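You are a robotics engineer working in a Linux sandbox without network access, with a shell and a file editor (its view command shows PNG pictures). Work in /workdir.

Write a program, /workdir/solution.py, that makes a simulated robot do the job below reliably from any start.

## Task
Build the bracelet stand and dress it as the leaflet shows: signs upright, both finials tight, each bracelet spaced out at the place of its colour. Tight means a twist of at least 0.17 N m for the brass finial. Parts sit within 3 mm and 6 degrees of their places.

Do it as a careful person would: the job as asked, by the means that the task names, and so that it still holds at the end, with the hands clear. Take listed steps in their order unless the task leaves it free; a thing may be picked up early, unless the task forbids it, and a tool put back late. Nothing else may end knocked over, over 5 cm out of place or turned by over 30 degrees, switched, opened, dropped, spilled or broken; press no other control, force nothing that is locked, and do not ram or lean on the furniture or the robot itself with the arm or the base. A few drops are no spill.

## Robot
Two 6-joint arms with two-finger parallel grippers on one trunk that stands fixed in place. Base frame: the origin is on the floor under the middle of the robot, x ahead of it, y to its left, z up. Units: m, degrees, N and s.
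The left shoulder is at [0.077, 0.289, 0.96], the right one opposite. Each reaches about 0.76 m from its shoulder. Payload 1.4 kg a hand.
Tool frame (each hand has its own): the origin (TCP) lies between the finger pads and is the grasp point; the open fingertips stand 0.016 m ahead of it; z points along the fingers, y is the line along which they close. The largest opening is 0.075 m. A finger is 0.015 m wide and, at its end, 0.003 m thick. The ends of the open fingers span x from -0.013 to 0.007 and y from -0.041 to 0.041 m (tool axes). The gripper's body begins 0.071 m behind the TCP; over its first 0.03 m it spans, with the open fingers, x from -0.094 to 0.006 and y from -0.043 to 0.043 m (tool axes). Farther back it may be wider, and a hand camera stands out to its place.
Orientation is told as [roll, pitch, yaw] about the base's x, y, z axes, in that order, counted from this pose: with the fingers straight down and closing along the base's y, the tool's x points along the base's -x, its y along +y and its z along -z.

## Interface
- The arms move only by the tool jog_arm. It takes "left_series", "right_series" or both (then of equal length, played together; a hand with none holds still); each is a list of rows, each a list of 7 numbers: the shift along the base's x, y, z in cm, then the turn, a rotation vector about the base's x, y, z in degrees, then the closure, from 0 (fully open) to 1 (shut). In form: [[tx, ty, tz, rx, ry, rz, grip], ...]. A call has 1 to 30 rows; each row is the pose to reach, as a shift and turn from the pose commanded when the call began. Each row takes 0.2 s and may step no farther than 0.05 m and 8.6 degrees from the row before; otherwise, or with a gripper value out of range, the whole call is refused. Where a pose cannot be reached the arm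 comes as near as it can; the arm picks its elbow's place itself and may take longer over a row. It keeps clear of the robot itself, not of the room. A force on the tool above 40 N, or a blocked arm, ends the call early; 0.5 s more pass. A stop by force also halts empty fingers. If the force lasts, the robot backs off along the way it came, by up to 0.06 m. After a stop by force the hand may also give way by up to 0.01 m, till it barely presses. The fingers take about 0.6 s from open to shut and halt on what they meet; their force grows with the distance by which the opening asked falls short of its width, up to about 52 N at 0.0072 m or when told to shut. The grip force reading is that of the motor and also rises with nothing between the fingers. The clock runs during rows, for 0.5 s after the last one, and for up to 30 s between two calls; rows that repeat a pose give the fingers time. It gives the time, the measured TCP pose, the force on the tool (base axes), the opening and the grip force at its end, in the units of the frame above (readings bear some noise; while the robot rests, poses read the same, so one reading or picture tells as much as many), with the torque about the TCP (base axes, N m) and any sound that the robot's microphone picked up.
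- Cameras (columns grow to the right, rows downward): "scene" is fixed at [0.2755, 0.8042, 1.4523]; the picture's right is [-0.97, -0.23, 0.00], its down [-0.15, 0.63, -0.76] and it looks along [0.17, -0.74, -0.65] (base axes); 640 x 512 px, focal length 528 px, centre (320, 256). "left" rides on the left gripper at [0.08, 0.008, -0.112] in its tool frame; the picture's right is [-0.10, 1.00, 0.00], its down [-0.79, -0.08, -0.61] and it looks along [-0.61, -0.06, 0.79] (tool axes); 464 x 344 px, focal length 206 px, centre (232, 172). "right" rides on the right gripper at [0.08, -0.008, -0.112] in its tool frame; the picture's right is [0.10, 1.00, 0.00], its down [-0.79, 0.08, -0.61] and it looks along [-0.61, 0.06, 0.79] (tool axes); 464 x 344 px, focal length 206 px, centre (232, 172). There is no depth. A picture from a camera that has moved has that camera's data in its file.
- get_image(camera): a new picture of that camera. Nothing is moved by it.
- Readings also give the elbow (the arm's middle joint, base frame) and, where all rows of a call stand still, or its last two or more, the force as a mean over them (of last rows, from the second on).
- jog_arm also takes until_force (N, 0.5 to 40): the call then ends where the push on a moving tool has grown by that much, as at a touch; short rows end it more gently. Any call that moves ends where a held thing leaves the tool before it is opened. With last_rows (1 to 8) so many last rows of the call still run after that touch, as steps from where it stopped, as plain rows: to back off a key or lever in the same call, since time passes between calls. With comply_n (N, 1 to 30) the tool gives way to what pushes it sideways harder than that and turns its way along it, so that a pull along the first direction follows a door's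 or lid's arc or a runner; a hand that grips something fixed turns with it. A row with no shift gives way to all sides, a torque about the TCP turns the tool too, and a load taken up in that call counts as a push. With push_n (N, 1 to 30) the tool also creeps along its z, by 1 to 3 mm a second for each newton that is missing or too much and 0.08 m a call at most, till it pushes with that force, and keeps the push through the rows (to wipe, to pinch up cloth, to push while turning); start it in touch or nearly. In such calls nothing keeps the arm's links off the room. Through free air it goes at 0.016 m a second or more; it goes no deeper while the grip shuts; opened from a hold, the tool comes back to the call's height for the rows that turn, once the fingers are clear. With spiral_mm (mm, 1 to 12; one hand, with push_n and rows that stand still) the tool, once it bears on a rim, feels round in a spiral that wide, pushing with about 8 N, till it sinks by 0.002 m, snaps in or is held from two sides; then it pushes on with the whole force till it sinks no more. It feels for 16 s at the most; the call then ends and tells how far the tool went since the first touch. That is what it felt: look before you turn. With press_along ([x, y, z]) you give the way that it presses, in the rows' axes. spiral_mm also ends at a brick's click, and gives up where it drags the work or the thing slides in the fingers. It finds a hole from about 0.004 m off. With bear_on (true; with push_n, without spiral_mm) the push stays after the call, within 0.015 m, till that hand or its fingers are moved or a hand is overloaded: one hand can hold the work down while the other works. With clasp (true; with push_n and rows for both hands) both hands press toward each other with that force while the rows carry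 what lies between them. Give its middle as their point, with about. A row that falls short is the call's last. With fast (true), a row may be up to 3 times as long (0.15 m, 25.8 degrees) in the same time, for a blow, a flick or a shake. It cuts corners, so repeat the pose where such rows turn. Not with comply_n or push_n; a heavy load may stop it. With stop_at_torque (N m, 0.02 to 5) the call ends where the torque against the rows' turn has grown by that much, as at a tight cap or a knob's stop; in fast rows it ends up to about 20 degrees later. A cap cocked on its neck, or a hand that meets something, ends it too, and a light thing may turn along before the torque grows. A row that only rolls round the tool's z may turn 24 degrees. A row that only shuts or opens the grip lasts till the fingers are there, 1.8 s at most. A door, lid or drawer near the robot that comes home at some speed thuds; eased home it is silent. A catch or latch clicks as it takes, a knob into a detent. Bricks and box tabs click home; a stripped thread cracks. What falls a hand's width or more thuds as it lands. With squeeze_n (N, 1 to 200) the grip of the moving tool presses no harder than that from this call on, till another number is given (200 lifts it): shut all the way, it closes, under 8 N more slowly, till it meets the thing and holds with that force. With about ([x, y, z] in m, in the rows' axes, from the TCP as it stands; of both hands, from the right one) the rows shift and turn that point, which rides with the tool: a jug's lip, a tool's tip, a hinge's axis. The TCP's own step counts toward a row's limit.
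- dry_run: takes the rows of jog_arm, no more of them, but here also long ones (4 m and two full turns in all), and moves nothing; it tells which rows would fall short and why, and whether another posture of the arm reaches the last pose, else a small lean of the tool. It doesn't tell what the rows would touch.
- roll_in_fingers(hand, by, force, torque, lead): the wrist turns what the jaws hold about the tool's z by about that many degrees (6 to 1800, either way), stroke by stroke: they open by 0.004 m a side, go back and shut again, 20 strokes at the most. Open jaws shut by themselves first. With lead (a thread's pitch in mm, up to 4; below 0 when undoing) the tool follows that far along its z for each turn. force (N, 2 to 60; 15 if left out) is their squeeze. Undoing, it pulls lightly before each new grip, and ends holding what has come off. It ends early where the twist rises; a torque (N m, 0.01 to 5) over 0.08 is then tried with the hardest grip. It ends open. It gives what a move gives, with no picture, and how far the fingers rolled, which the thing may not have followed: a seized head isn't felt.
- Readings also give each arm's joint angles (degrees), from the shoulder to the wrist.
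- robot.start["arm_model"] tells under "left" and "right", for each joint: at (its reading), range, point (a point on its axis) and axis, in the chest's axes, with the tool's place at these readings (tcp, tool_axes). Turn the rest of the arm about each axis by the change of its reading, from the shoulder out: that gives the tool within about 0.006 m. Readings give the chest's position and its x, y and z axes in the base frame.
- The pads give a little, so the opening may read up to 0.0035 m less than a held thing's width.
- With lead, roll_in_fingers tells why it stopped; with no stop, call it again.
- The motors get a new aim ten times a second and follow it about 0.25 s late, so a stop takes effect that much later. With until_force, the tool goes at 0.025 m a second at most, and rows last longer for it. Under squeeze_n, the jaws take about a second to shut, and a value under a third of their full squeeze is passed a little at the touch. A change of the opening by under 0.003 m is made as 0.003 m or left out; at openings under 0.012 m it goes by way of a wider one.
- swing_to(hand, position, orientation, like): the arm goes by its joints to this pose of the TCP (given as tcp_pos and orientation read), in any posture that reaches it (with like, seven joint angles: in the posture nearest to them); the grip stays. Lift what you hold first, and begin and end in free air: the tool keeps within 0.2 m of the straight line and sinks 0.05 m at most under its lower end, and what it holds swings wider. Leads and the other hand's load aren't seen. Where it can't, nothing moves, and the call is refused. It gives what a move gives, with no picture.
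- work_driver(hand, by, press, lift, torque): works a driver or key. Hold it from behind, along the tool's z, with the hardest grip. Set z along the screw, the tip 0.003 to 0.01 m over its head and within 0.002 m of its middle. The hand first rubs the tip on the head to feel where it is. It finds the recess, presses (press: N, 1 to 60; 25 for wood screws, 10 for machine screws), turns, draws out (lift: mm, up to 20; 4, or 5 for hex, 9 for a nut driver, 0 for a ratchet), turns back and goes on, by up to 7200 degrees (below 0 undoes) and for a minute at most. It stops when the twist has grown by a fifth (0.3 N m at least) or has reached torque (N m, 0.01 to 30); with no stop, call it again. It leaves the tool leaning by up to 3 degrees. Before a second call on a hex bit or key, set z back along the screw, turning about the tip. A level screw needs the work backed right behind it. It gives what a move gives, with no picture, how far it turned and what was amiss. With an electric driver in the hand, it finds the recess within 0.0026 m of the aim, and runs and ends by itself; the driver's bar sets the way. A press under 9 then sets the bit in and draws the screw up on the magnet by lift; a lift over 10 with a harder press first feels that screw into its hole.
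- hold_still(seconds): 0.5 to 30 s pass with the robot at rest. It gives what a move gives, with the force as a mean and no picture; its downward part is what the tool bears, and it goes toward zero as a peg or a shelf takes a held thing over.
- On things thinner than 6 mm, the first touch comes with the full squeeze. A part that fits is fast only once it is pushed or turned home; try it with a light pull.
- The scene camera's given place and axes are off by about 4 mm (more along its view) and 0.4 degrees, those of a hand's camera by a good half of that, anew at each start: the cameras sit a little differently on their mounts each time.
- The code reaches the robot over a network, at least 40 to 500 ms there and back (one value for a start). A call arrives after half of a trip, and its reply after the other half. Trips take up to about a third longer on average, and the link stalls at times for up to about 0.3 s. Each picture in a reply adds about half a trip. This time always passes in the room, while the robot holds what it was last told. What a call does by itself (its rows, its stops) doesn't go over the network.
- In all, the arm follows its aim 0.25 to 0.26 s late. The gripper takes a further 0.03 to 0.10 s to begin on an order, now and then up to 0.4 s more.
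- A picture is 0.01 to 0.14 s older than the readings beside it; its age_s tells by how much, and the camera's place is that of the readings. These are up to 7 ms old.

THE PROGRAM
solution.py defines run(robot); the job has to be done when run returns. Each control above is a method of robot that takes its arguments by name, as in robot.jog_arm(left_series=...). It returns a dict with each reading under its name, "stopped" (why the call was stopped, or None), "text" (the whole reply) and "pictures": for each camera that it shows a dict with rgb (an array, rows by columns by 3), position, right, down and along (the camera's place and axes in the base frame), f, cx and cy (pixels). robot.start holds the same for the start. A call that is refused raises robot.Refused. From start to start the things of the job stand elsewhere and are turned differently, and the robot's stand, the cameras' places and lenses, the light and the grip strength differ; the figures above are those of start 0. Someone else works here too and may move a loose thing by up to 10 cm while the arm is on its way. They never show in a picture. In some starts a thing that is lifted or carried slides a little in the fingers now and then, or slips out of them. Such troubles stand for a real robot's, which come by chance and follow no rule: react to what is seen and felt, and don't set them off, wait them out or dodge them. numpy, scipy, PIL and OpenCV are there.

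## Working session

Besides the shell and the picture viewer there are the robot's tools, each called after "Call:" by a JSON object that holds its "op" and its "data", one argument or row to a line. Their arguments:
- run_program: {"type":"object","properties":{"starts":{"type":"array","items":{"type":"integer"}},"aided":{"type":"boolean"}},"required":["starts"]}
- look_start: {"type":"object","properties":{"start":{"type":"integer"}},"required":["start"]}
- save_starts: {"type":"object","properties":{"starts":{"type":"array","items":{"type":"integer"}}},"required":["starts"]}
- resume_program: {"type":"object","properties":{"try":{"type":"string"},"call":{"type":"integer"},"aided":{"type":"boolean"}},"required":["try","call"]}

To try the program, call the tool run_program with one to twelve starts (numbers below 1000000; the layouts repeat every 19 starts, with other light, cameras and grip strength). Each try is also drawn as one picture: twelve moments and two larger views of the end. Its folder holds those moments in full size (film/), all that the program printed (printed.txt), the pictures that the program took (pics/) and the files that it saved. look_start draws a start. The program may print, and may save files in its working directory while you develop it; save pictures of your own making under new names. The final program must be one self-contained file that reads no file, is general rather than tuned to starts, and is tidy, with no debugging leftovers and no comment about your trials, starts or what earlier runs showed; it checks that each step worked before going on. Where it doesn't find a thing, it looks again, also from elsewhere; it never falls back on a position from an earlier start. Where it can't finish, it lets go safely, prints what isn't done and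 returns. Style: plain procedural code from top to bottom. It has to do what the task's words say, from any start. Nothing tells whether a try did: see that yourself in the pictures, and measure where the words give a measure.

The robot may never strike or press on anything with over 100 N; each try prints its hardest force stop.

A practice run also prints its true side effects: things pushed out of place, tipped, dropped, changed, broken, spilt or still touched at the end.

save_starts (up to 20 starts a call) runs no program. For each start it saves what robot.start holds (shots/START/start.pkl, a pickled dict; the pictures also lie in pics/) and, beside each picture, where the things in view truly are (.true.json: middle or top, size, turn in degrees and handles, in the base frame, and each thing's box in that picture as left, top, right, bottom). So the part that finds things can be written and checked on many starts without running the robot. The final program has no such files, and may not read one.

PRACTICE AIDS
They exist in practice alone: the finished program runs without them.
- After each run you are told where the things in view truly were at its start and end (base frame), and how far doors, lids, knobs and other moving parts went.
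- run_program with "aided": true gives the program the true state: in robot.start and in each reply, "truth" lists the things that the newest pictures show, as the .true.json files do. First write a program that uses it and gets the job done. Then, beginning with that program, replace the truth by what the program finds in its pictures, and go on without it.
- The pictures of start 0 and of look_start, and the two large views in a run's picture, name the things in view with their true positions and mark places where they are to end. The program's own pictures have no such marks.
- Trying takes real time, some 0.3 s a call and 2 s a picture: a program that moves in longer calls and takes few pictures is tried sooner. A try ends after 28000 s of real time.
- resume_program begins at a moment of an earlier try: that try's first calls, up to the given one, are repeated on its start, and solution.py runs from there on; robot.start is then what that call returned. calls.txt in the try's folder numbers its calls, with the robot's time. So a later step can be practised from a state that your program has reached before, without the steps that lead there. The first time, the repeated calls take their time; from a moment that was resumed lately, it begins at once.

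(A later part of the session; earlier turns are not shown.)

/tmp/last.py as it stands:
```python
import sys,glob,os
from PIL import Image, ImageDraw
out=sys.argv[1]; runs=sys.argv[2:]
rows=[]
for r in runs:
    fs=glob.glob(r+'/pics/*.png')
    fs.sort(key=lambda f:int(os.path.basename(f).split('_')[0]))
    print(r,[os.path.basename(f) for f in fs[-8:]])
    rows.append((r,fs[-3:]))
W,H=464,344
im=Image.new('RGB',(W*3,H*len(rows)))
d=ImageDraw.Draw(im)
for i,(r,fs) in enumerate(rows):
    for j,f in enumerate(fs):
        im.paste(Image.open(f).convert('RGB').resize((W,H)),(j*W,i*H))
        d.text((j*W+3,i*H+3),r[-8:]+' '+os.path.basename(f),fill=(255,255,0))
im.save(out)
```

View /tmp/l1.png

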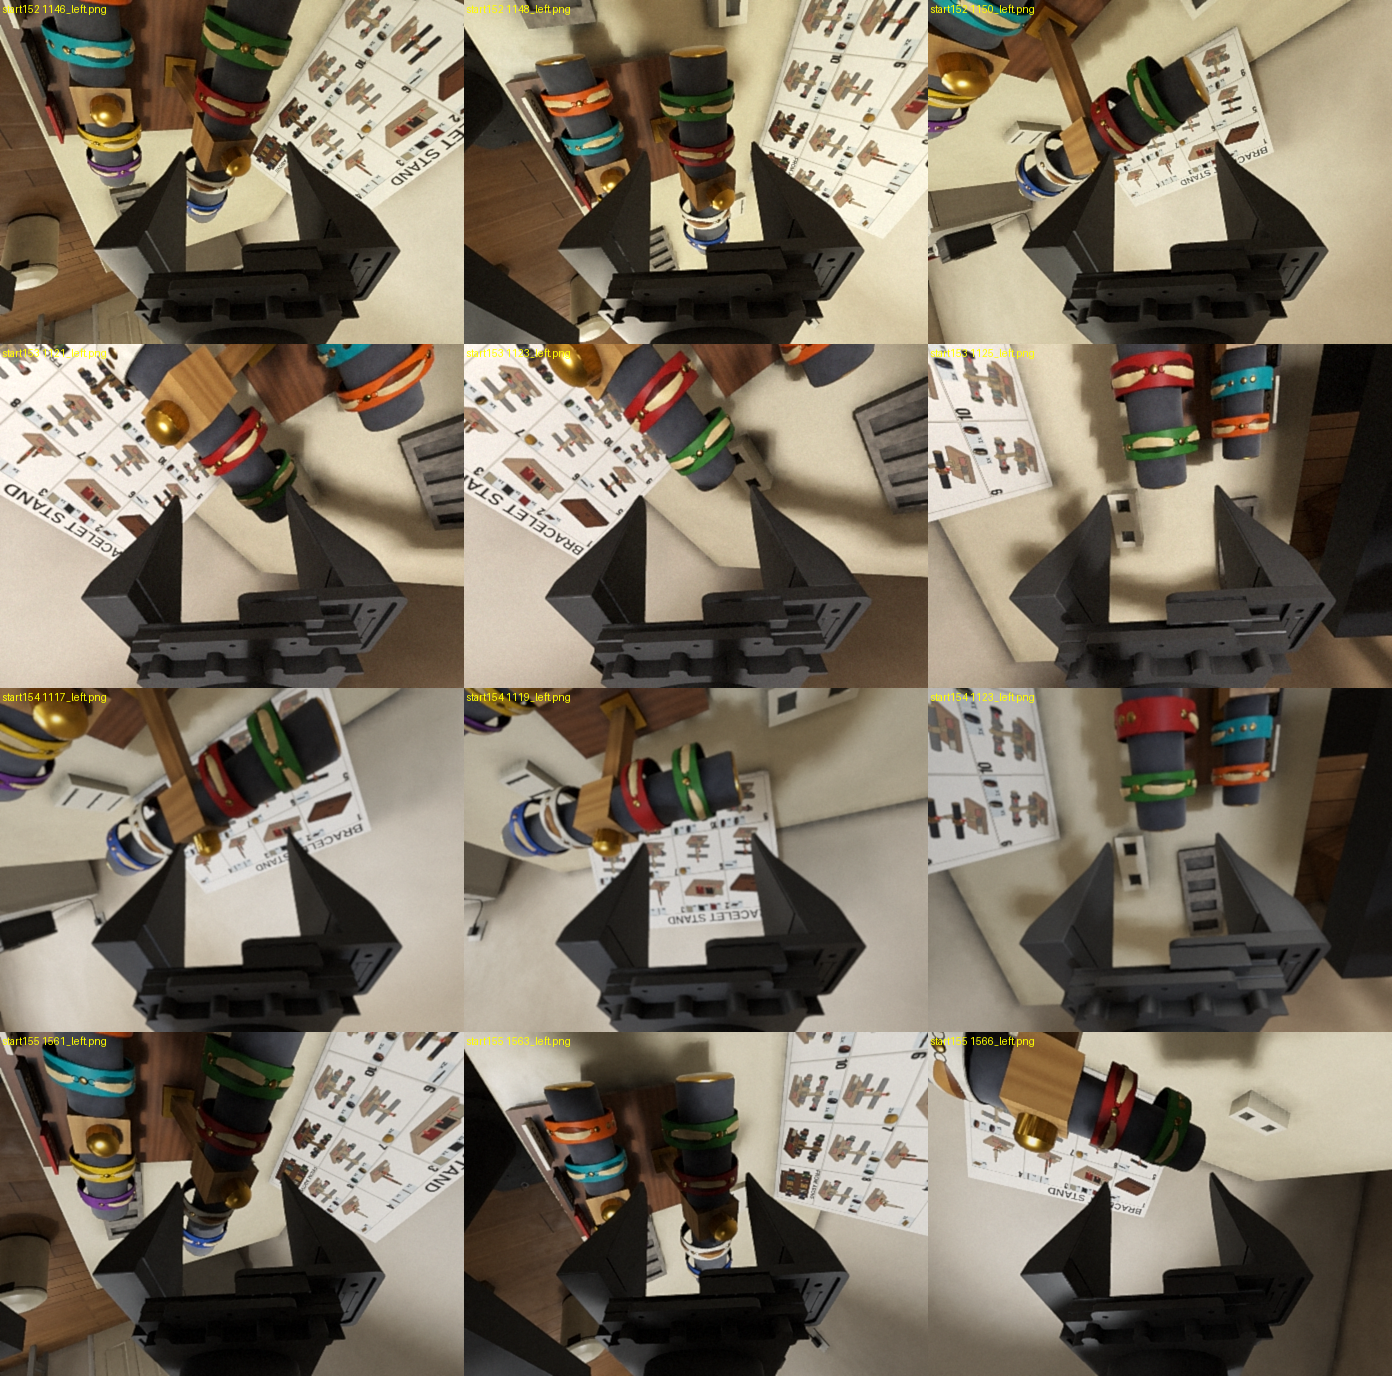

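View /tmp/l2.png

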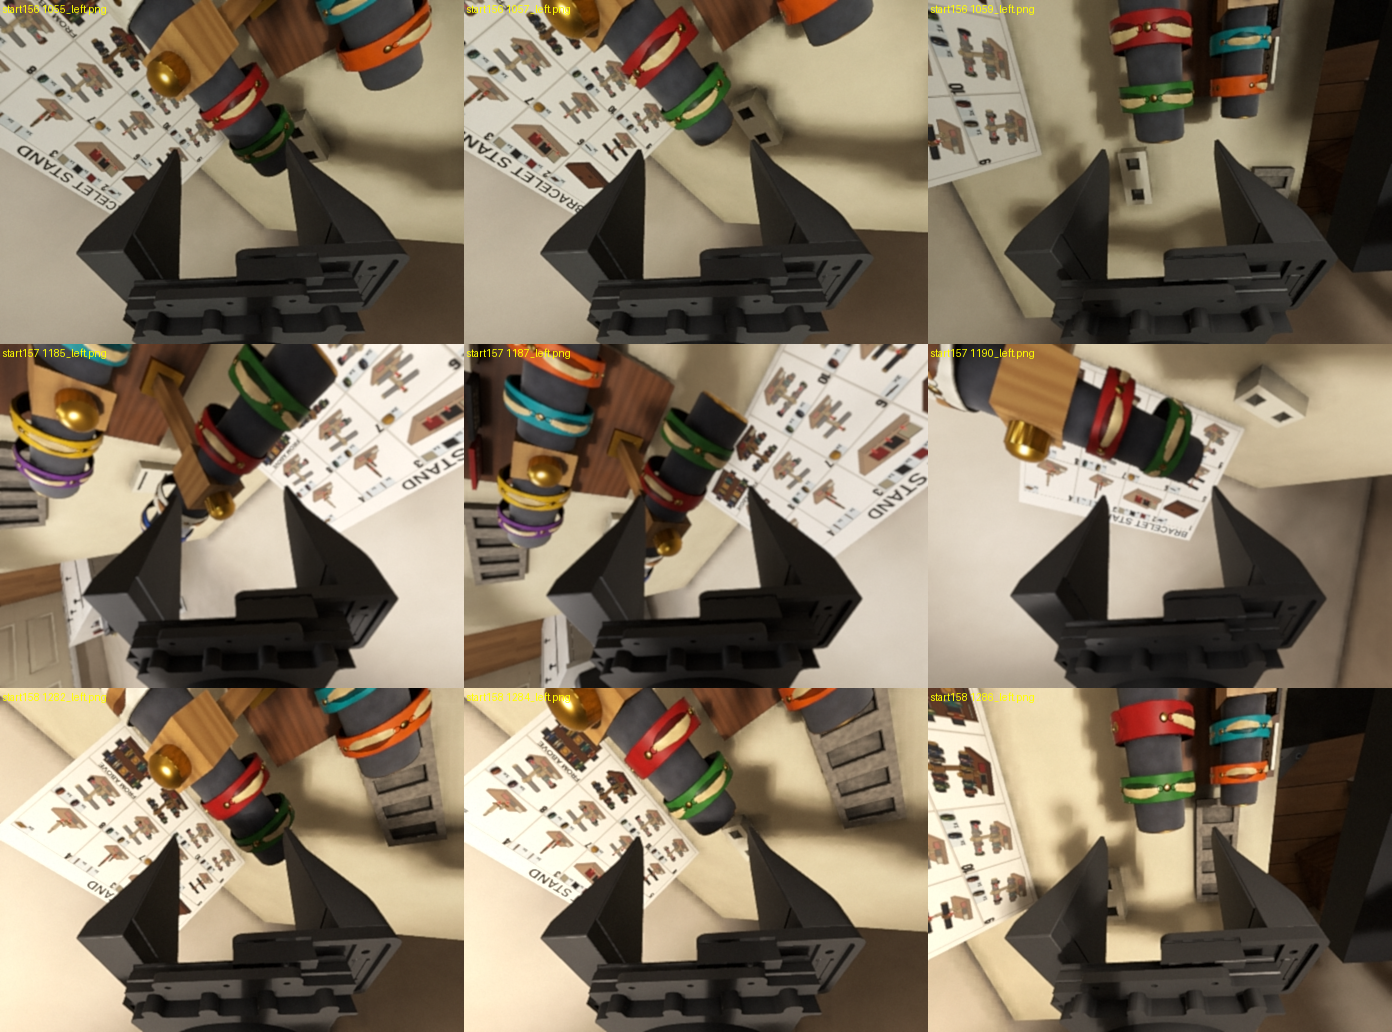

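Call:
{"op": "run_program", "data": {
  "starts": [159,160,161,162,163,164,165]
}}

```text
start 159: the program ran to its end; ended at 3005 s after 1109 calls; force stops 0; side effects: none; picture: runs/074_start159/film.png
truly, at the start (base frame, m): weighted stand base middle [0.466, -0.029, 0.754], turned -92.0 degrees; short oak post middle [0.505, 0.2, 0.809], turned -90.0 degrees; square brass collar middle [0.447, 0.148, 0.744], turned -124.0 degrees; velvet bar middle [0.6, 0.371, 0.763], turned -103.0 degrees; tall oak post middle [0.505, 0.26, 0.852], turned -90.0 degrees; square brass collar middle [0.354, 0.451, 0.744], turned 31.0 degrees; velvet bar middle [0.488, -0.464, 0.763], turned -91.0 degrees; sign plate middle [0.51, -0.245, 0.773], turned -90.0 degrees; sign plate middle [0.55, -0.245, 0.773], turned -90.0 degrees; sign plate middle [0.47, -0.245, 0.773], turned -90.0 degrees; wide laced bracelet middle [0.255, -0.328, 0.778], turned -89.0 degrees; wide laced bracelet middle [0.264, 0.056, 0.75], turned -77.0 degrees; wide laced bracelet middle [0.35, 0.253, 0.778], turned -100.0 degrees; wide laced bracelet middle [0.291, -0.128, 0.75], turned -93.0 degrees; wide laced bracelet middle [0.342, 0.206, 0.778], turned -100.0 degrees; wide laced bracelet middle [0.359, 0.3, 0.778], turned -100.0 degrees
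truly, at the end (base frame, m): weighted stand base middle [0.372, 0.006, 0.754], turned -90.0 degrees; square brass collar middle [0.343, 0.006, 0.772], turned -90.0 degrees; velvet bar middle [0.439, 0.006, 0.925], turned 91.0 degrees; tall oak post middle [0.439, 0.007, 0.852], turned -89.0 degrees; velvet bar middle [0.343, 0.006, 0.84], turned 91.0 degrees; sign plate middle [0.286, 0.069, 0.773], turned -90.0 degrees; sign plate middle [0.287, 0.005, 0.773], turned -90.0 degrees; sign plate middle [0.287, -0.059, 0.773], turned -90.0 degrees; wide laced bracelet middle [0.342, 0.096, 0.833], turned -89.0 degrees; wide laced bracelet middle [0.342, 0.053, 0.833], turned 91.0 degrees; wide laced bracelet middle [0.343, -0.039, 0.833], turned -89.0 degrees; wide laced bracelet middle [0.343, -0.086, 0.833], turned -89.0 degrees; wide laced bracelet middle [0.438, 0.097, 0.918], turned 92.0 degrees; wide laced bracelet middle [0.437, 0.051, 0.918], turned 92.0 degrees; wide laced bracelet middle [0.44, -0.038, 0.918], turned -89.0 degrees; brass finial middle [0.342, 0.006, 0.873], turned -106.0 degrees
The stand is built and dressed.

start 160: the program ran to its end; ended at 2828 s after 1012 calls; force stops 0; side effects: none; picture: runs/074_start160/film.png
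truly, at the start (base frame, m): weighted stand base middle [0.493, 0.034, 0.754], turned 89.0 degrees; short oak post middle [0.555, 0.25, 0.809], turned -90.0 degrees; square brass collar middle [0.521, 0.557, 0.744], turned 116.0 degrees; velvet bar middle [0.456, 0.333, 0.763], turned 90.0 degrees; tall oak post middle [0.555, 0.31, 0.852], turned -90.0 degrees; square brass collar middle [0.655, 0.244, 0.744], turned 64.0 degrees; velvet bar middle [0.458, -0.223, 0.763], turned -94.0 degrees; sign plate middle [0.56, -0.195, 0.773], turned -90.0 degrees; sign plate middle [0.6, -0.195, 0.773], turned -90.0 degrees; sign plate middle [0.52, -0.195, 0.773], turned -90.0 degrees; wide laced bracelet middle [0.31, -0.247, 0.778], turned -84.0 degrees; wide laced bracelet middle [0.357, 0.21, 0.75], turned 46.0 degrees; wide laced bracelet middle [0.335, 0.374, 0.778], turned -90.0 degrees; wide laced bracelet middle [0.314, 0.018, 0.75], turned 37.0 degrees; wide laced bracelet middle [0.245, 0.267, 0.75], turned 171.0 degrees; wide laced bracelet middle [0.263, 0.455, 0.75], turned 171.0 degrees
truly, at the end (base frame, m): weighted stand base middle [0.374, -0.001, 0.754], turned -91.0 degrees; short oak post middle [0.344, 0.0, 0.809], turned -90.0 degrees; square brass collar middle [0.344, 0.0, 0.772], turned -2.0 degrees; velvet bar middle [0.439, -0.001, 0.925], turned -90.0 degrees; tall oak post middle [0.44, -0.001, 0.852], turned -90.0 degrees; square brass collar middle [0.44, -0.001, 0.772], turned -1.0 degrees; velvet bar middle [0.343, 0.0, 0.84], turned -91.0 degrees; sign plate middle [0.289, 0.064, 0.773], turned -91.0 degrees; sign plate middle [0.288, 0.0, 0.773], turned -91.0 degrees; sign plate middle [0.287, -0.063, 0.773], turned -91.0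 degrees; wide laced bracelet middle [0.346, 0.09, 0.833], turned -90.0 degrees; wide laced bracelet middle [0.344, 0.045, 0.833], turned 89.0 degrees; wide laced bracelet middle [0.342, -0.045, 0.833], turned 89.0 degrees; wide laced bracelet middle [0.441, 0.088, 0.918], turned 91.0 degrees; wide laced bracelet middle [0.441, 0.044, 0.918], turned 90.0 degrees; wide laced bracelet middle [0.439, -0.046, 0.918], turned 90.0 degrees
base: its wall isn't between the fingers
The stand is built and dressed.

start 161: the program ran to its end; ended at 3368 s after 1287 calls; force stops 0; side effects: none; picture: runs/074_start161/film.png
truly, at the start (base frame, m): weighted stand base middle [0.321, 0.006, 0.754], turned -24.0 degrees; short oak post middle [0.455, 0.2, 0.809], turned -90.0 degrees; square brass collar middle [0.538, 0.313, 0.744], turned -162.0 degrees; velvet bar middle [0.371, 0.417, 0.763], turned -109.0 degrees; tall oak post middle [0.455, 0.26, 0.852], turned -90.0 degrees; square brass collar middle [0.345, 0.211, 0.744], turned 115.0 degrees; velvet bar middle [0.54, -0.187, 0.763], turned 91.0 degrees; sign plate middle [0.46, -0.245, 0.773], turned -90.0 degrees; sign plate middle [0.5, -0.245, 0.773], turned -90.0 degrees; sign plate middle [0.42, -0.245, 0.773], turned -90.0 degrees; wide laced bracelet middle [0.295, -0.277, 0.778], turned -89.0 degrees; wide laced bracelet middle [0.207, 0.22, 0.778], turned -94.0 degrees; wide laced bracelet middle [0.214, 0.316, 0.778], turned -94.0 degrees; wide laced bracelet middle [0.203, -0.281, 0.772], turned -21.0 degrees; wide laced bracelet middle [0.211, 0.268, 0.778], turned -94.0 degrees; wide laced bracelet middle [0.239, 0.474, 0.75], turned 7.0 degrees
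truly, at the end (base frame, m): weighted stand base middle [0.361, -0.008, 0.754], turned -90.0 degrees; square brass collar middle [0.427, -0.008, 0.772], turned 90.0 degrees; velvet bar middle [0.331, -0.008, 0.84], turned 90.0 degrees; tall oak post middle [0.427, -0.008, 0.852], turned -91.0 degrees; square brass collar middle [0.331, -0.008, 0.772], turned 179.0 degrees; velvet bar middle [0.427, -0.008, 0.925], turned 89.0 degrees; sign plate middle [0.275, 0.056, 0.773], turned -90.0 degrees; sign plate middle [0.275, -0.009, 0.773], turned -91.0 degrees; sign plate middle [0.275, -0.072, 0.773], turned -90.0 degrees; wide laced bracelet middle [0.331, 0.081, 0.833], turned -90.0 degrees; wide laced bracelet middle [0.331, 0.038, 0.833], turned -90.0 degrees; wide laced bracelet middle [0.33, -0.052, 0.833], turned -88.0 degrees; wide laced bracelet middle [0.331, -0.097, 0.833], turned 90.0 degrees; wide laced bracelet middle [0.427, 0.083, 0.918], turned 90.0 degrees; wide laced bracelet middle [0.426, 0.036, 0.918], turned 90.0 degrees; wide laced bracelet middle [0.428, -0.052, 0.918], turned 90.0 degrees
the left camera didn't show the base clearly
finial: the right arm was stopped: stopped in row 16 (right hand): the held thing left the tool; the commanded pose is now the measured one
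The stand is built and dressed.

start 162: the program ran to its end; ended at 2487 s after 977 calls; force stops 0; side effects: none; picture: runs/074_start162/film.png
truly, at the start (base frame, m): weighted stand base middle [0.475, -0.05, 0.754], turned -90.0 degrees; short oak post middle [0.555, 0.15, 0.809], turned -90.0 degrees; square brass collar middle [0.472, 0.117, 0.744], turned -2.0 degrees; velvet bar middle [0.649, 0.014, 0.763], turned 81.0 degrees; tall oak post middle [0.555, 0.21, 0.852], turned -90.0 degrees; square brass collar middle [0.443, 0.45, 0.744], turned -141.0 degrees; velvet bar middle [0.455, -0.321, 0.763], turned -97.0 degrees; sign plate middle [0.56, -0.295, 0.773], turned -90.0 degrees; sign plate middle [0.6, -0.295, 0.773], turned -90.0 degrees; sign plate middle [0.52, -0.295, 0.773], turned -90.0 degrees; wide laced bracelet middle [0.347, -0.405, 0.778], turned -84.0 degrees; wide laced bracelet middle [0.305, 0.091, 0.75], turned 88.0 degrees; wide laced bracelet middle [0.429, 0.305, 0.75], turned -20.0 degrees; wide laced bracelet middle [0.305, -0.187, 0.75], turned -149.0 degrees; wide laced bracelet middle [0.474, 0.201, 0.772], turned -149.0 degrees; wide laced bracelet middle [0.311, 0.331, 0.778], turned -90.0 degrees
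truly, at the end (base frame, m): weighted stand base middle [0.37, -0.014, 0.754], turned -90.0 degrees; square brass collar middle [0.339, -0.014, 0.772], turned 0.0 degrees; velvet bar middle [0.435, -0.014, 0.925], turned 91.0 degrees; tall oak post middle [0.436, -0.013, 0.852], turned -179.0 degrees; square brass collar middle [0.435, -0.013, 0.772], turned 180.0 degrees; velvet bar middle [0.34, -0.014, 0.84], turned -90.0 degrees; sign plate middle [0.283, 0.049, 0.773], turned -89.0 degrees; sign plate middle [0.284, -0.015, 0.773], turned -90.0 degrees; sign plate middle [0.284, -0.079, 0.773], turned -89.0 degrees; wide laced bracelet middle [0.339, 0.074, 0.833], turned 90.0 degrees; wide laced bracelet middle [0.339, 0.03, 0.833], turned 92.0 degrees; wide laced bracelet middle [0.34, -0.058, 0.833], turned 91.0 degrees; wide laced bracelet middle [0.342, -0.105, 0.833], turned -90.0 degrees; wide laced bracelet middle [0.433, 0.076, 0.918], turned 90.0 degrees; wide laced bracelet middle [0.436, 0.031, 0.918], turned 91.0 degrees; wide laced bracelet middle [0.436, -0.058, 0.918], turned -90.0 degrees
The stand is built and dressed.

start 163: the program ran to its end; ended at 2672 s after 1039 calls; force stops 0; side effects: none; picture: runs/074_start163/film.png
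truly, at the start (base frame, m): weighted stand base middle [0.418, 0.103, 0.754], turned 86.0 degrees; short oak post middle [0.555, 0.3, 0.809], turned -90.0 degrees; square brass collar middle [0.464, 0.305, 0.744], turned -80.0 degrees; velvet bar middle [0.574, 0.528, 0.763], turned 79.0 degrees; tall oak post middle [0.555, 0.36, 0.852], turned -90.0 degrees; square brass collar middle [0.691, 0.242, 0.744], turned -92.0 degrees; velvet bar middle [0.457, -0.215, 0.763], turned -91.0 degrees; sign plate middle [0.56, -0.145, 0.773], turned -90.0 degrees; sign plate middle [0.6, -0.145, 0.773], turned -90.0 degrees; sign plate middle [0.52, -0.145, 0.773], turned -90.0 degrees; wide laced bracelet middle [0.261, -0.267, 0.75], turned -180.0 degrees; wide laced bracelet middle [0.347, 0.264, 0.778], turned -75.0 degrees; wide laced bracelet middle [0.273, 0.53, 0.772], turned 178.0 degrees; wide laced bracelet middle [0.347, -0.064, 0.75], turned -157.0 degrees; wide laced bracelet middle [0.335, 0.311, 0.778], turned -75.0 degrees; wide laced bracelet middle [0.417, 0.6, 0.75], turned -12.0 degrees
truly, at the end (base frame, m): weighted stand base middle [0.387, 0.029, 0.754], turned -90.0 degrees; square brass collar middle [0.357, 0.029, 0.772], turned -91.0 degrees; velvet bar middle [0.357, 0.029, 0.84], turned -90.0 degrees; tall oak post middle [0.453, 0.029, 0.852], turned -90.0 degrees; square brass collar middle [0.453, 0.029, 0.772], turned 180.0 degrees; velvet bar middle [0.453, 0.029, 0.925], turned -90.0 degrees; sign plate middle [0.301, 0.092, 0.773], turned -90.0 degrees; sign plate middle [0.301, 0.028, 0.773], turned -90.0 degrees; sign plate middle [0.301, -0.036, 0.773], turned -90.0 degrees; wide laced bracelet middle [0.358, 0.119, 0.833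], turned 90.0 degrees; wide laced bracelet middle [0.359, 0.074, 0.833], turned -90.0 degrees; wide laced bracelet middle [0.358, -0.016, 0.833], turned 90.0 degrees; wide laced bracelet middle [0.357, -0.06, 0.833], turned -90.0 degrees; wide laced bracelet middle [0.451, 0.118, 0.918], turned -90.0 degrees; wide laced bracelet middle [0.454, 0.073, 0.918], turned 91.0 degrees; wide laced bracelet middle [0.454, -0.017, 0.918], turned -90.0 degrees
The stand is built and dressed.

start 164: the program ran to its end; ended at 3978 s after 1292 calls; force stops 0; side effects: none; picture: runs/074_start164/film.png
truly, at the start (base frame, m): weighted stand base middle [0.446, 0.121, 0.754], turned -178.0 degrees; short oak post middle [0.605, 0.3, 0.809], turned -90.0 degrees; square brass collar middle [0.756, 0.316, 0.744], turned 127.0 degrees; velvet bar middle [0.553, 0.404, 0.763], turned -92.0 degrees; tall oak post middle [0.605, 0.36, 0.852], turned -90.0 degrees; square brass collar middle [0.63, 0.508, 0.744], turned -39.0 degrees; velvet bar middle [0.483, -0.177, 0.763], turned -93.0 degrees; sign plate middle [0.61, -0.145, 0.773], turned -90.0 degrees; sign plate middle [0.65, -0.145, 0.773], turned -90.0 degrees; sign plate middle [0.57, -0.145, 0.773], turned -90.0 degrees; wide laced bracelet middle [0.387, -0.228, 0.778], turned -96.0 degrees; wide laced bracelet middle [0.357, 0.321, 0.772], turned 176.0 degrees; wide laced bracelet middle [0.44, 0.426, 0.778], turned -84.0 degrees; wide laced bracelet middle [0.325, -0.049, 0.75], turned -89.0 degrees; wide laced bracelet middle [0.445, 0.378, 0.778], turned -84.0 degrees; wide laced bracelet middle [0.383, 0.568, 0.75], turned -82.0 degrees
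truly, at the end (base frame, m): weighted stand base middle [0.406, 0.059, 0.754], turned -89.0 degrees; square brass collar middle [0.375, 0.058, 0.772], turned 2.0 degrees; velvet bar middle [0.376, 0.059, 0.84], turned 91.0 degrees; tall oak post middle [0.472, 0.06, 0.852], turned -91.0 degrees; square brass collar middle [0.472, 0.06, 0.772], turned -180.0 degrees; velvet bar middle [0.471, 0.06, 0.925], turned -91.0 degrees; sign plate middle [0.319, 0.122, 0.773], turned -90.0 degrees; sign plate middle [0.32, 0.058, 0.773], turned -89.0 degrees; sign plate middle [0.32, -0.006, 0.773], turned -89.0 degrees; wide laced bracelet middle [0.375, 0.147, 0.833], turned -90.0 degrees; wide laced bracelet middle [0.375, 0.104, 0.833], turned 91.0 degrees; wide laced bracelet middle [0.376, 0.015, 0.833], turned 91.0 degrees; wide laced bracelet middle [0.375, -0.031, 0.833], turned -90.0 degrees; wide laced bracelet middle [0.473, 0.15, 0.918], turned 90.0 degrees; wide laced bracelet middle [0.474, 0.103, 0.918], turned 89.0 degrees; wide laced bracelet middle [0.472, 0.014, 0.918], turned -90.0 degrees
base: the left arm was stopped: stopped in row 15 (left hand): the held thing left the tool; the commanded pose is now the measured one
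base: the left arm was stopped: stopped in row 16 (left hand): the held thing left the tool; the commanded pose is now the measured one
The stand is built and dressed.

start 165: the program ran to its end; ended at 4644 s after 1856 calls; force stops 0; side effects: none; picture: runs/074_start165/film.png
truly, at the start (base frame, m): weighted stand base middle [0.398, 0.117, 0.754], turned 104.0 degrees; short oak post middle [0.555, 0.3, 0.809], turned -90.0 degrees; square brass collar middle [0.725, 0.489, 0.744], turned -170.0 degrees; velvet bar middle [0.643, 0.275, 0.763], turned -97.0 degrees; tall oak post middle [0.555, 0.36, 0.852], turned -90.0 degrees; square brass collar middle [0.482, 0.308, 0.744], turned 173.0 degrees; velvet bar middle [0.444, -0.348, 0.763], turned -73.0 degrees; sign plate middle [0.56, -0.145, 0.773], turned -90.0 degrees; sign plate middle [0.6, -0.145, 0.773], turned -90.0 degrees; sign plate middle [0.52, -0.145, 0.773], turned -90.0 degrees; wide laced bracelet middle [0.326, -0.207, 0.778], turned -92.0 degrees; wide laced bracelet middle [0.41, 0.319, 0.75], turned -15.0 degrees; wide laced bracelet middle [0.458, 0.42, 0.75], turned 91.0 degrees; wide laced bracelet middle [0.441, -0.107, 0.75], turned 97.0 degrees; wide laced bracelet middle [0.263, 0.407, 0.75], turned -179.0 degrees; wide laced bracelet middle [0.31, 0.581, 0.75], turned 10.0 degrees
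truly, at the end (base frame, m): weighted stand base middle [0.378, 0.039, 0.754], turned -91.0 degrees; square brass collar middle [0.444, 0.039, 0.772], turned 90.0 degrees; velvet bar middle [0.444, 0.038, 0.925], turned 89.0 degrees; tall oak post middle [0.444, 0.038, 0.852], turned -91.0 degrees; square brass collar middle [0.348, 0.039, 0.772], turned 89.0 degrees; velvet bar middle [0.348, 0.039, 0.84], turned 88.0 degrees; sign plate middle [0.293, 0.103, 0.773], turned -91.0 degrees; sign plate middle [0.292, 0.039, 0.773], turned -91.0 degrees; sign plate middle [0.291, -0.024, 0.773], turned -90.0 degrees; wide laced bracelet middle [0.351, 0.129, 0.833], turned 88.0 degrees; wide laced bracelet middle [0.349, 0.086, 0.833], turned 89.0 degrees; wide laced bracelet middle [0.348, -0.004, 0.833], turned 89.0 degrees; wide laced bracelet middle [0.346, -0.05, 0.833], turned -91.0 degrees; wide laced bracelet middle [0.445, 0.127, 0.918], turned 90.0 degrees; wide laced bracelet middle [0.446, 0.082, 0.918], turned 89.0 degrees; wide laced bracelet middle [0.444, -0.006, 0.918], turned -91.0 degrees
finial: the left arm was stopped: stopped in row 6 (left hand): the held thing left the tool; the commanded pose is now the measured one
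finial: the left arm was stopped: stopped in row 6 (left hand): the held thing left the tool; the commanded pose is now the measured one
orange bracelet: the right arm is held up on its way
orange bracelet: out of the right arm's reach
orange bracelet: out of the right arm's reach
orange bracelet: cannot convert float NaN to integer
orange bracelet: cannot convert float NaN to integer
orange bracelet: cannot convert float NaN to integer
orange bracelet: cannot convert float NaN to integer
orange bracelet: cannot convert float NaN to integer
The stand is built and dressed.
```

```bash
cd /workdir; cmp solution.py /tmp/final1.py && echo same; python3 /tmp/last.py /tmp/l3.png runs/074_start1{59,60,61,62}; python3 /tmp/last.py /tmp/l4.png runs/074_start16{3,4,5}; cat runs/074_start165/printed.txt; ls runs/074_start165/film
```

```text
same
runs/074_start159 ['1161_left.png', '1164_left.png', '1166_left.png', '1169_left.png', '1171_left.png', '1175_left.png', '1177_left.png', '1179_left.png']
runs/074_start160 ['1062_left.png', '1064_left.png', '1066_left.png', '1069_left.png', '1072_left.png', '1074_left.png', '1076_left.png', '1079_left.png']
runs/074_start161 ['1344_left.png', '1347_left.png', '1349_left.png', '1351_left.png', '1353_left.png', '1356_left.png', '1358_left.png', '1360_left.png']
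runs/074_start162 ['1026_left.png', '1028_left.png', '1030_left.png', '1032_left.png', '1035_left.png', '1038_left.png', '1040_left.png', '1042_left.png']
runs/074_start163 ['1087_left.png', '1090_left.png', '1093_left.png', '1096_left.png', '1098_left.png', '1101_left.png', '1103_left.png', '1105_left.png']
runs/074_start164 ['1349_left.png', '1352_left.png', '1354_left.png', '1356_left.png', '1358_left.png', '1362_left.png', '1364_left.png', '1366_left.png']
runs/074_start165 ['1917_left.png', '1920_left.png', '1922_left.png', '1924_left.png', '1926_left.png', '1929_left.png', '1931_left.png', '1933_left.png']
finial: the left arm was stopped: stopped in row 6 (left hand): the held thing left the tool; the commanded pose is now the measured one
finial: the left arm was stopped: stopped in row 6 (left hand): the held thing left the tool; the commanded pose is now the measured one
orange bracelet: the right arm is held up on its way
orange bracelet: out of the right arm's reach
orange bracelet: out of the right arm's reach
orange bracelet: cannot convert float NaN to integer
orange bracelet: cannot convert float NaN to integer
orange bracelet: cannot convert float NaN to integer
orange bracelet: cannot convert float NaN to integer
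orange bracelet: cannot convert float NaN to integer
The stand is built and dressed.
00_0s.png
01_85s.png
02_210s.png
03_463s.png
04_879s.png
05_1214s.png
06_1504s.png
07_2072s.png
08_2841s.png
09_3497s.png
10_4087s.png
11_4644s.png
```

View /workdir/runs/074_start165/film.png

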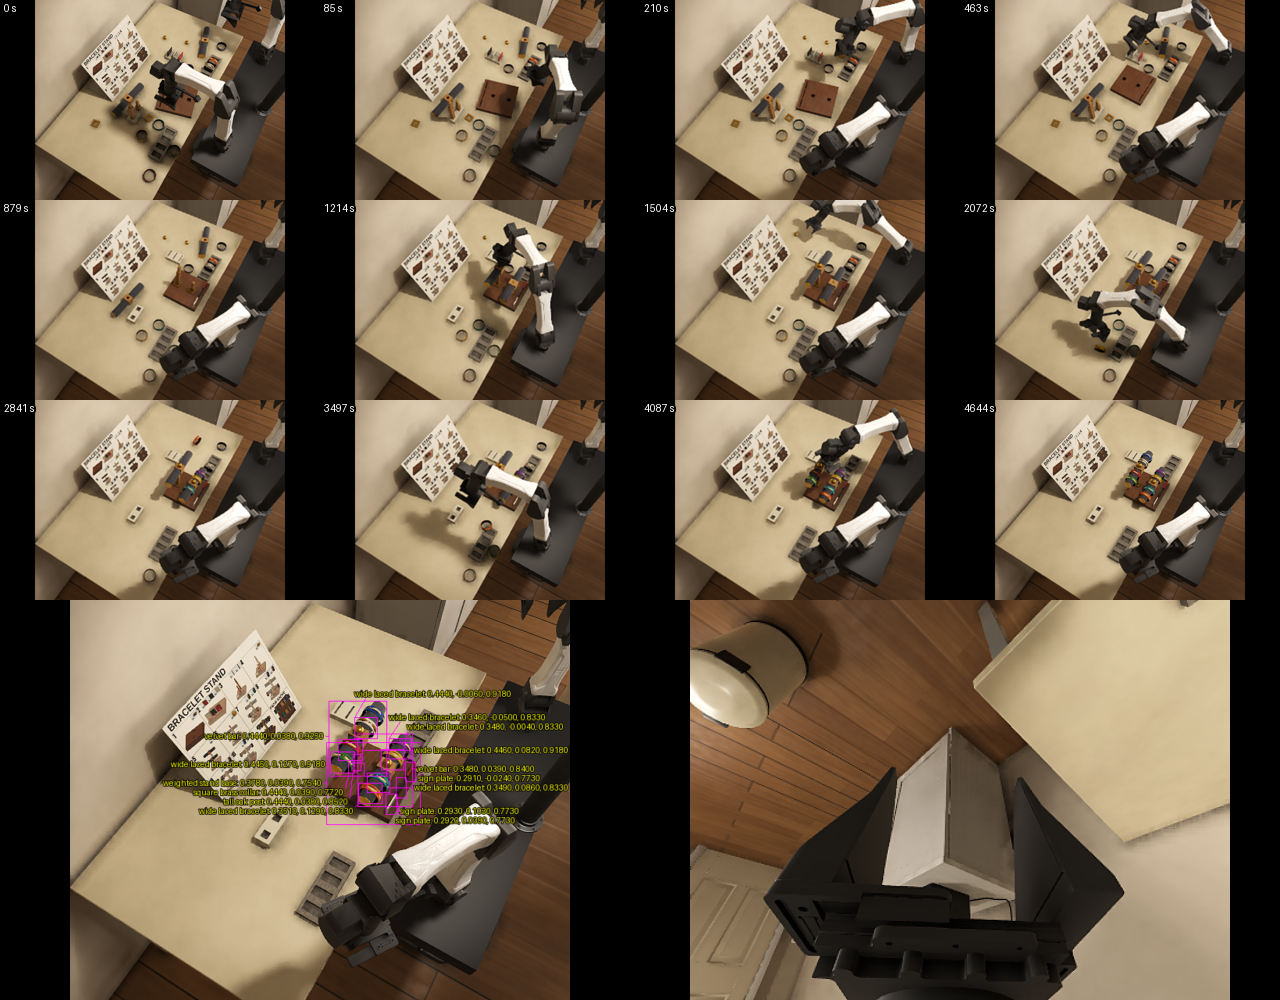

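View /tmp/l3.png

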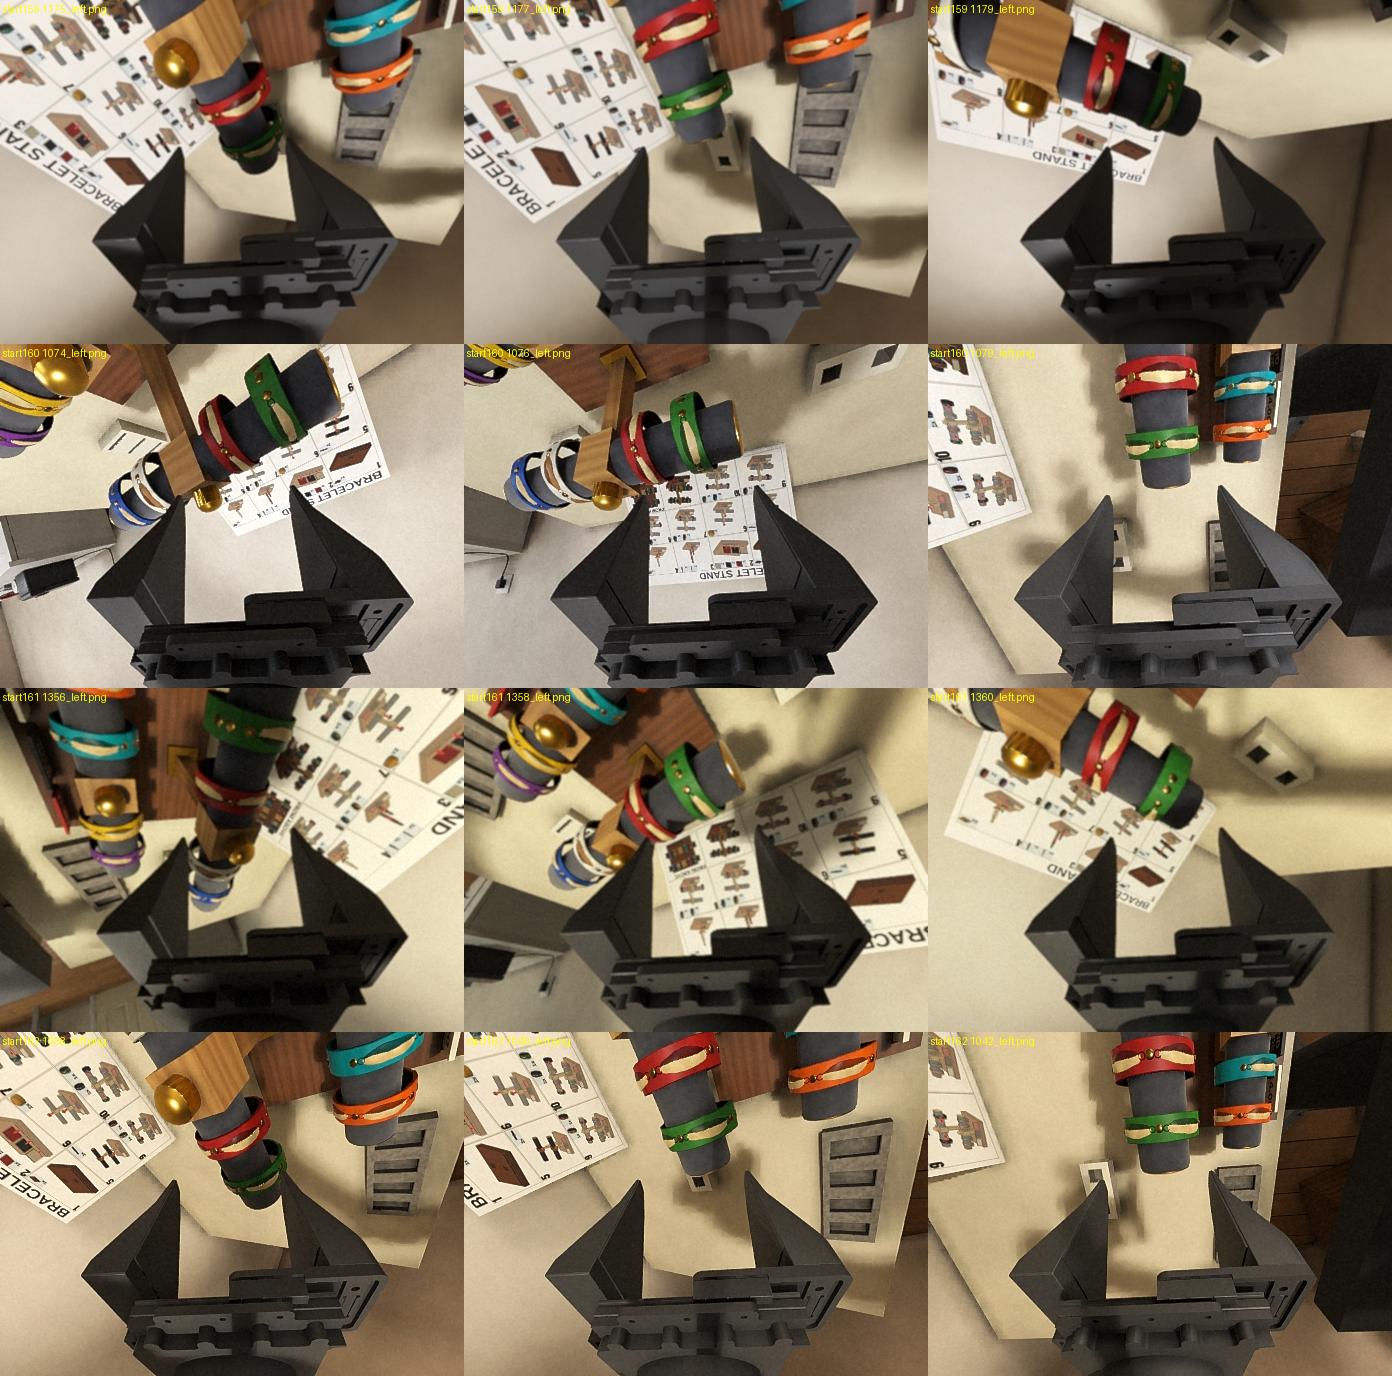

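View /tmp/l4.png

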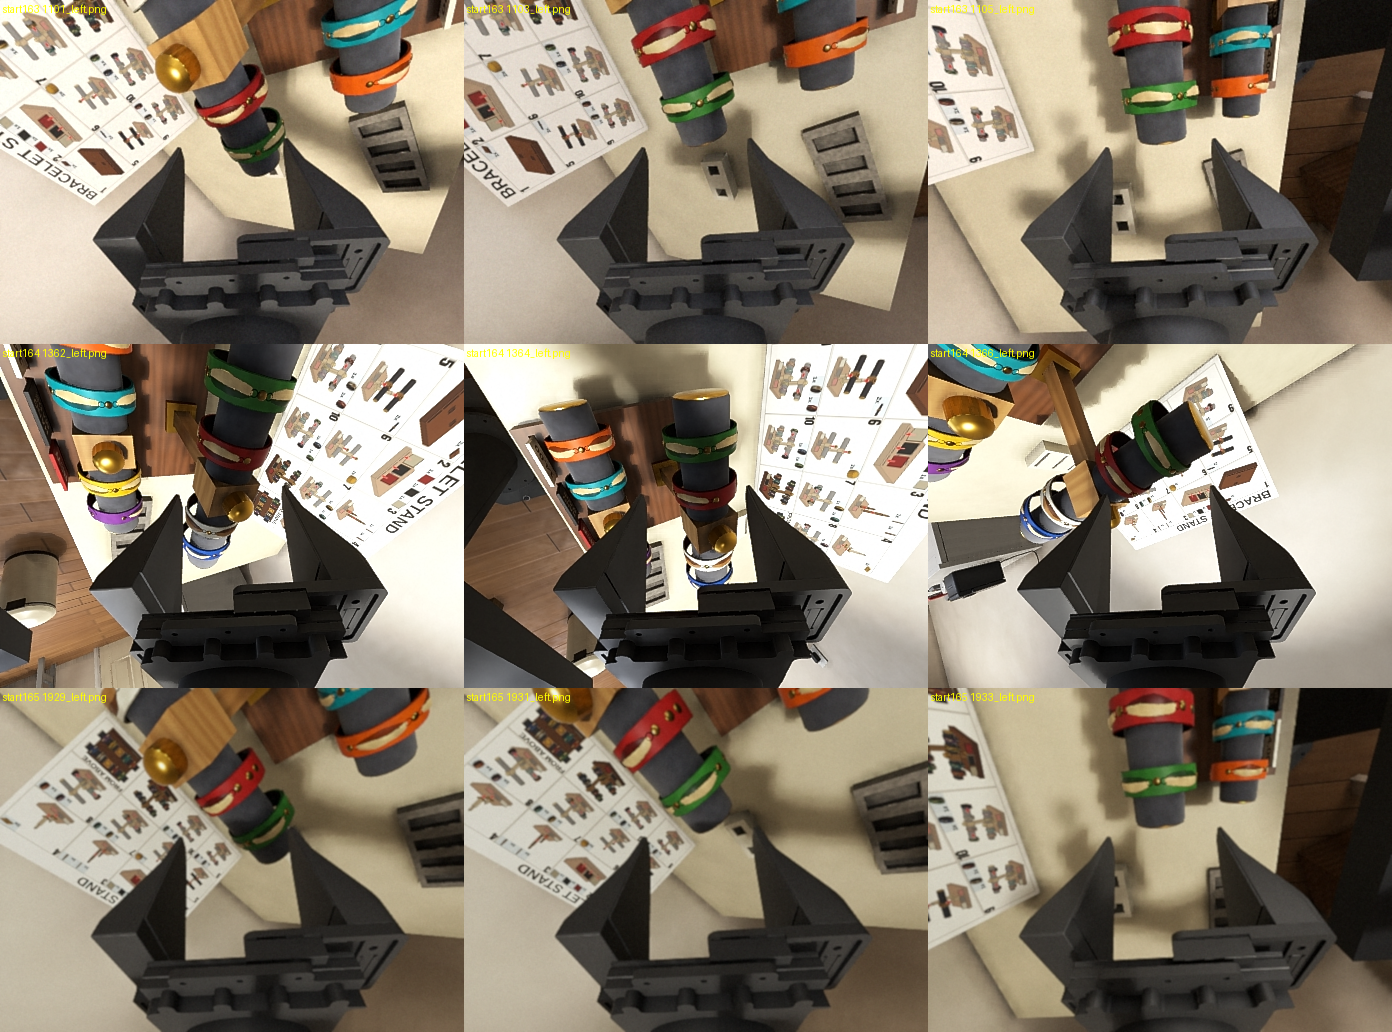

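```bash
cd /workdir; grep -n "int(\|round(" solution.py | grep -v "print(" | head -60; grep -n "except" solution.py; ls dev dev/src; head -c 1500 runs/074_start165/calls.txt
```

```text
188:    n = int(np.ceil(2 * half / step))
417:               "smooth": np.round(smooth).astype(np.uint8), "f": shot["f"], "centre": np.array([shot["cx"], shot["cy"]]) - 0.5}
421:        outline = cv2.convexHull(np.round(project(picture, put(inv(mount), piece))).astype(np.int32))
634:            score += np.roll(layer(grid, round(z / 2))[material], (-round(x), -round(y)), (0, 1)) / len(shown)
841:    grid, length = chart(views, (0.1, -0.9), (0.55, 0.9)), round(TABLE_SIZE[1] / CELL)
843:    across = top[round(0.2 / CELL):].mean(0)
846:    along = np.percentile(top[:round(0.3 / CELL), end:end + length], 85, axis=1)
857:    places = places[room_round(places[:, None], 0.0, ["table", "unknown"]) > 0.01] if len(cells) else places
1026:def room_round(points, radii, skip=(), close=()):
1049:    return np.min([room_round(centres, radii, skip, close), other.min(-1), own.min(-1), guard.min(-1)], 0)
1055:    return room_round(put(poses, np.vstack([form["edges"][:90, :3], form["skin"][:40, :3]])), 0.0, skip, close)
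1074:    q = np.linspace(a, b, int(np.abs(b - a).max() / 1.5) + 2)
1167:        rows += list(np.linspace(a, b, int(max(length / 0.04, angle / 7, np.abs(b - a).max() / 8)) + 2)[1:])
1212:    t = np.linspace(0, 1, int(max(length / pace, angle / (180 * pace))) + 4)[1:]
1317:        if load_room(hand, q[k]) > 0.025 and room_round(ray, 0.0, unseen) > 0.008:
1531:def look_round(robot, aside):
1558:            return look_round(robot, aside)
1639:    close, count = [name, "table", *close], int(np.linalg.norm(out) / 0.02) + 2
1712:            room = np.minimum(room_round(points, 0.0, [name, "table"]), off_way)
1958:    room = room_round(points, 0.0, [name, "table", *riders(name)])
2158:    legs = [np.linspace(a, b, int(np.linalg.norm((b - a) * [1, 1, 0.002]) / step) + 2)[1:] for a, b in zip(corners, corners[1:])]
2296:def clear_round(robot):
2518:    yaws = np.linspace(now, yaw, int(abs(yaw - now) / 6.5) + 3)[1:]
2756:        clear_round(robot)
1559:        except mishaps(robot) as trouble:
2306:            except mishaps(robot) as trouble:
2323:        except mishaps(robot) as trouble:
2628:    except mishaps(robot) as trouble:
2784:        except mishaps(robot) as trouble:
2811:        except mishaps(robot) as trouble:
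2829:    except (LookupError, *mishaps(robot)) as trouble:
dev:
an2.py
an3.py
an4.py
an5.py
an6.py
an7.py
build.sh
cal1.py
cal2.py
cal3.py
cal4.py
cmpw.py
colours.py
cont.py
dbg1.py
dbg2.py
dbg2b.py
dbg3.py
dbg4.py
dbg5.py
dbg6.py
dbg7.py
dbg8.py
det1.py
det2.py
dims.py
dr1.py
dr2.py
dr3.py
dry.py
e1.py
e2.py
e3.py
e4.py
e4b.py
e5.py
ed.py
ex1.py
ex10.py
ex11.py
ex12.py
ex13.py
ex14.py
ex15.py
ex16.py
ex17.py
ex18.py
ex19.py
ex2.py
ex20.py
ex21.py
ex4.py
ex5.py
ex6.py
ex7.py
ex8.py
ex9.py
exhead.py
exhead2.py
exhead3.py
fin1.py
fin1b.py
fin2.py
fin3.py
fin4.py
fin5.py
fingers.py
fixw.py
fr.py
fr2.py
full.py
hold1.py
hold2.py
hooks.py
ids.pkl
kin.py
lay.py
lay2.py
leaf.py
leaf2.py
leaf3.py
lib.py
look1.py
look2.py
lookonly.py
lookonly2.py
merits.py
mk.py
mkworlds.py
pl1.py
pl10.py
pl11.py
pl2.py
pl3.py
pl4.py
pl5.py
pl6.py
pl7.py
pl8.py
pl9.py
rc.py
replay.py
replay2.py
ringdata.py
ringev.py
ringset.py
ringtest.py
ringtest2.py
ringtest3.py
ringtrace.py
rp3.py
rp4.py
rp5.py
rp6.py
rp7.py
sh1.py
sh2.py
sh3.py
skim.sh
skip.py
slip1.py
src
t1.py
t2.py
t3.py
t4.py
t5.py
t6.py
t7.py
t8.py
t_aside.py
t_lr.py
t_lr2.py
t_lr3.py
t_lr4.py
t_lr5.py
tb1.py
tb2.py
tr.py
unused.py
util.py
v1.py
worlds.pkl
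x1.py

dev/src:
p0_head.py
p1_arm.py
p2_shapes.py
p3_vision.py
p4_calib.py
p5_room.py
p6_move.py
p7_look.py
p8_plan.py
p9_carry.py
pa_base.py
pb_fit.py
pc_screw.py
pd_job.py
1 1.3 s swing_to
2 2.4 s swing_to
3 6.5 s jog_arm
4 7.7 s jog_arm
5 9.5 s jog_arm
6 9.5 s get_image
7 13.3 s jog_arm
8 13.4 s get_image
9 17.2 s jog_arm
10 21.0 s jog_arm
11 21.0 s get_image
12 22.6 s jog_arm
13 26.8 s jog_arm
14 26.9 s get_image
15 31.9 s jog_arm
16 31.9 s get_image
17 34.7 s jog_arm
18 34.8 s get_image
19 40.2 s jog_arm
20 40.3 s get_image
21 44.7 s jog_arm
22 44.7 s get_image
23 47.3 s jog_arm
24 47.4 s get_image
25 51.4 s jog_arm
26 51.5 s get_image
27 54.7 s jog_arm
28 54.7 s get_image
29 58.1 s jog_arm
30 58.2 s get_image
31 61.8 s jog_arm
32 61.8 s get_image
33 65.2 s jog_arm
34 65.3 s get_image
35 69.3 s jog_arm
36 69.4 s get_image
37 73.6 s jog_arm
38 73.6 s get_image
39 79.6 s jog_arm
40 79.7 s get_image
41 85.3 s jog_arm
42 85.4 s get_image
43 90.0 s jog_arm
44 94.6 s jog_arm
45 94.6 s get_image
46 99.5 s jog_arm
47 99.6 s get_image
48 107.0 s jog_arm
49 110.6 s jog_arm
50 111.8 s jog_arm
51 116.1 s jog_arm
52 116.2 s get_image
53 120.0 s jog_arm
54 120.0 s get_image
55 123.9 s jog_arm
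56 127.6 s jog_arm
57 127.7 s get_image
58 129.3 s jog_arm
59 133.5 s jog_arm
60 133.5 s get_image
61 138.6 s jog_arm
62 138.6 s get_image
63 141.4 s jog_arm
64 141.5 s get_image
65 146.9 s jog_arm
66 146.9 s get_image
67 151.3 s jog_arm
68 151.4 s get_image
69 154.0 s jog_arm
70 154.1 s get_image
71 158.3 s jog_arm
72 158.3 s get_image
73 161.3 s jog_arm
74 161.4 s get_image
75 164.8 s jog_arm
76 164.8 s get_image
77 168.5 s jog_arm
78 168.5 s get_image
79 171.7 s j
```

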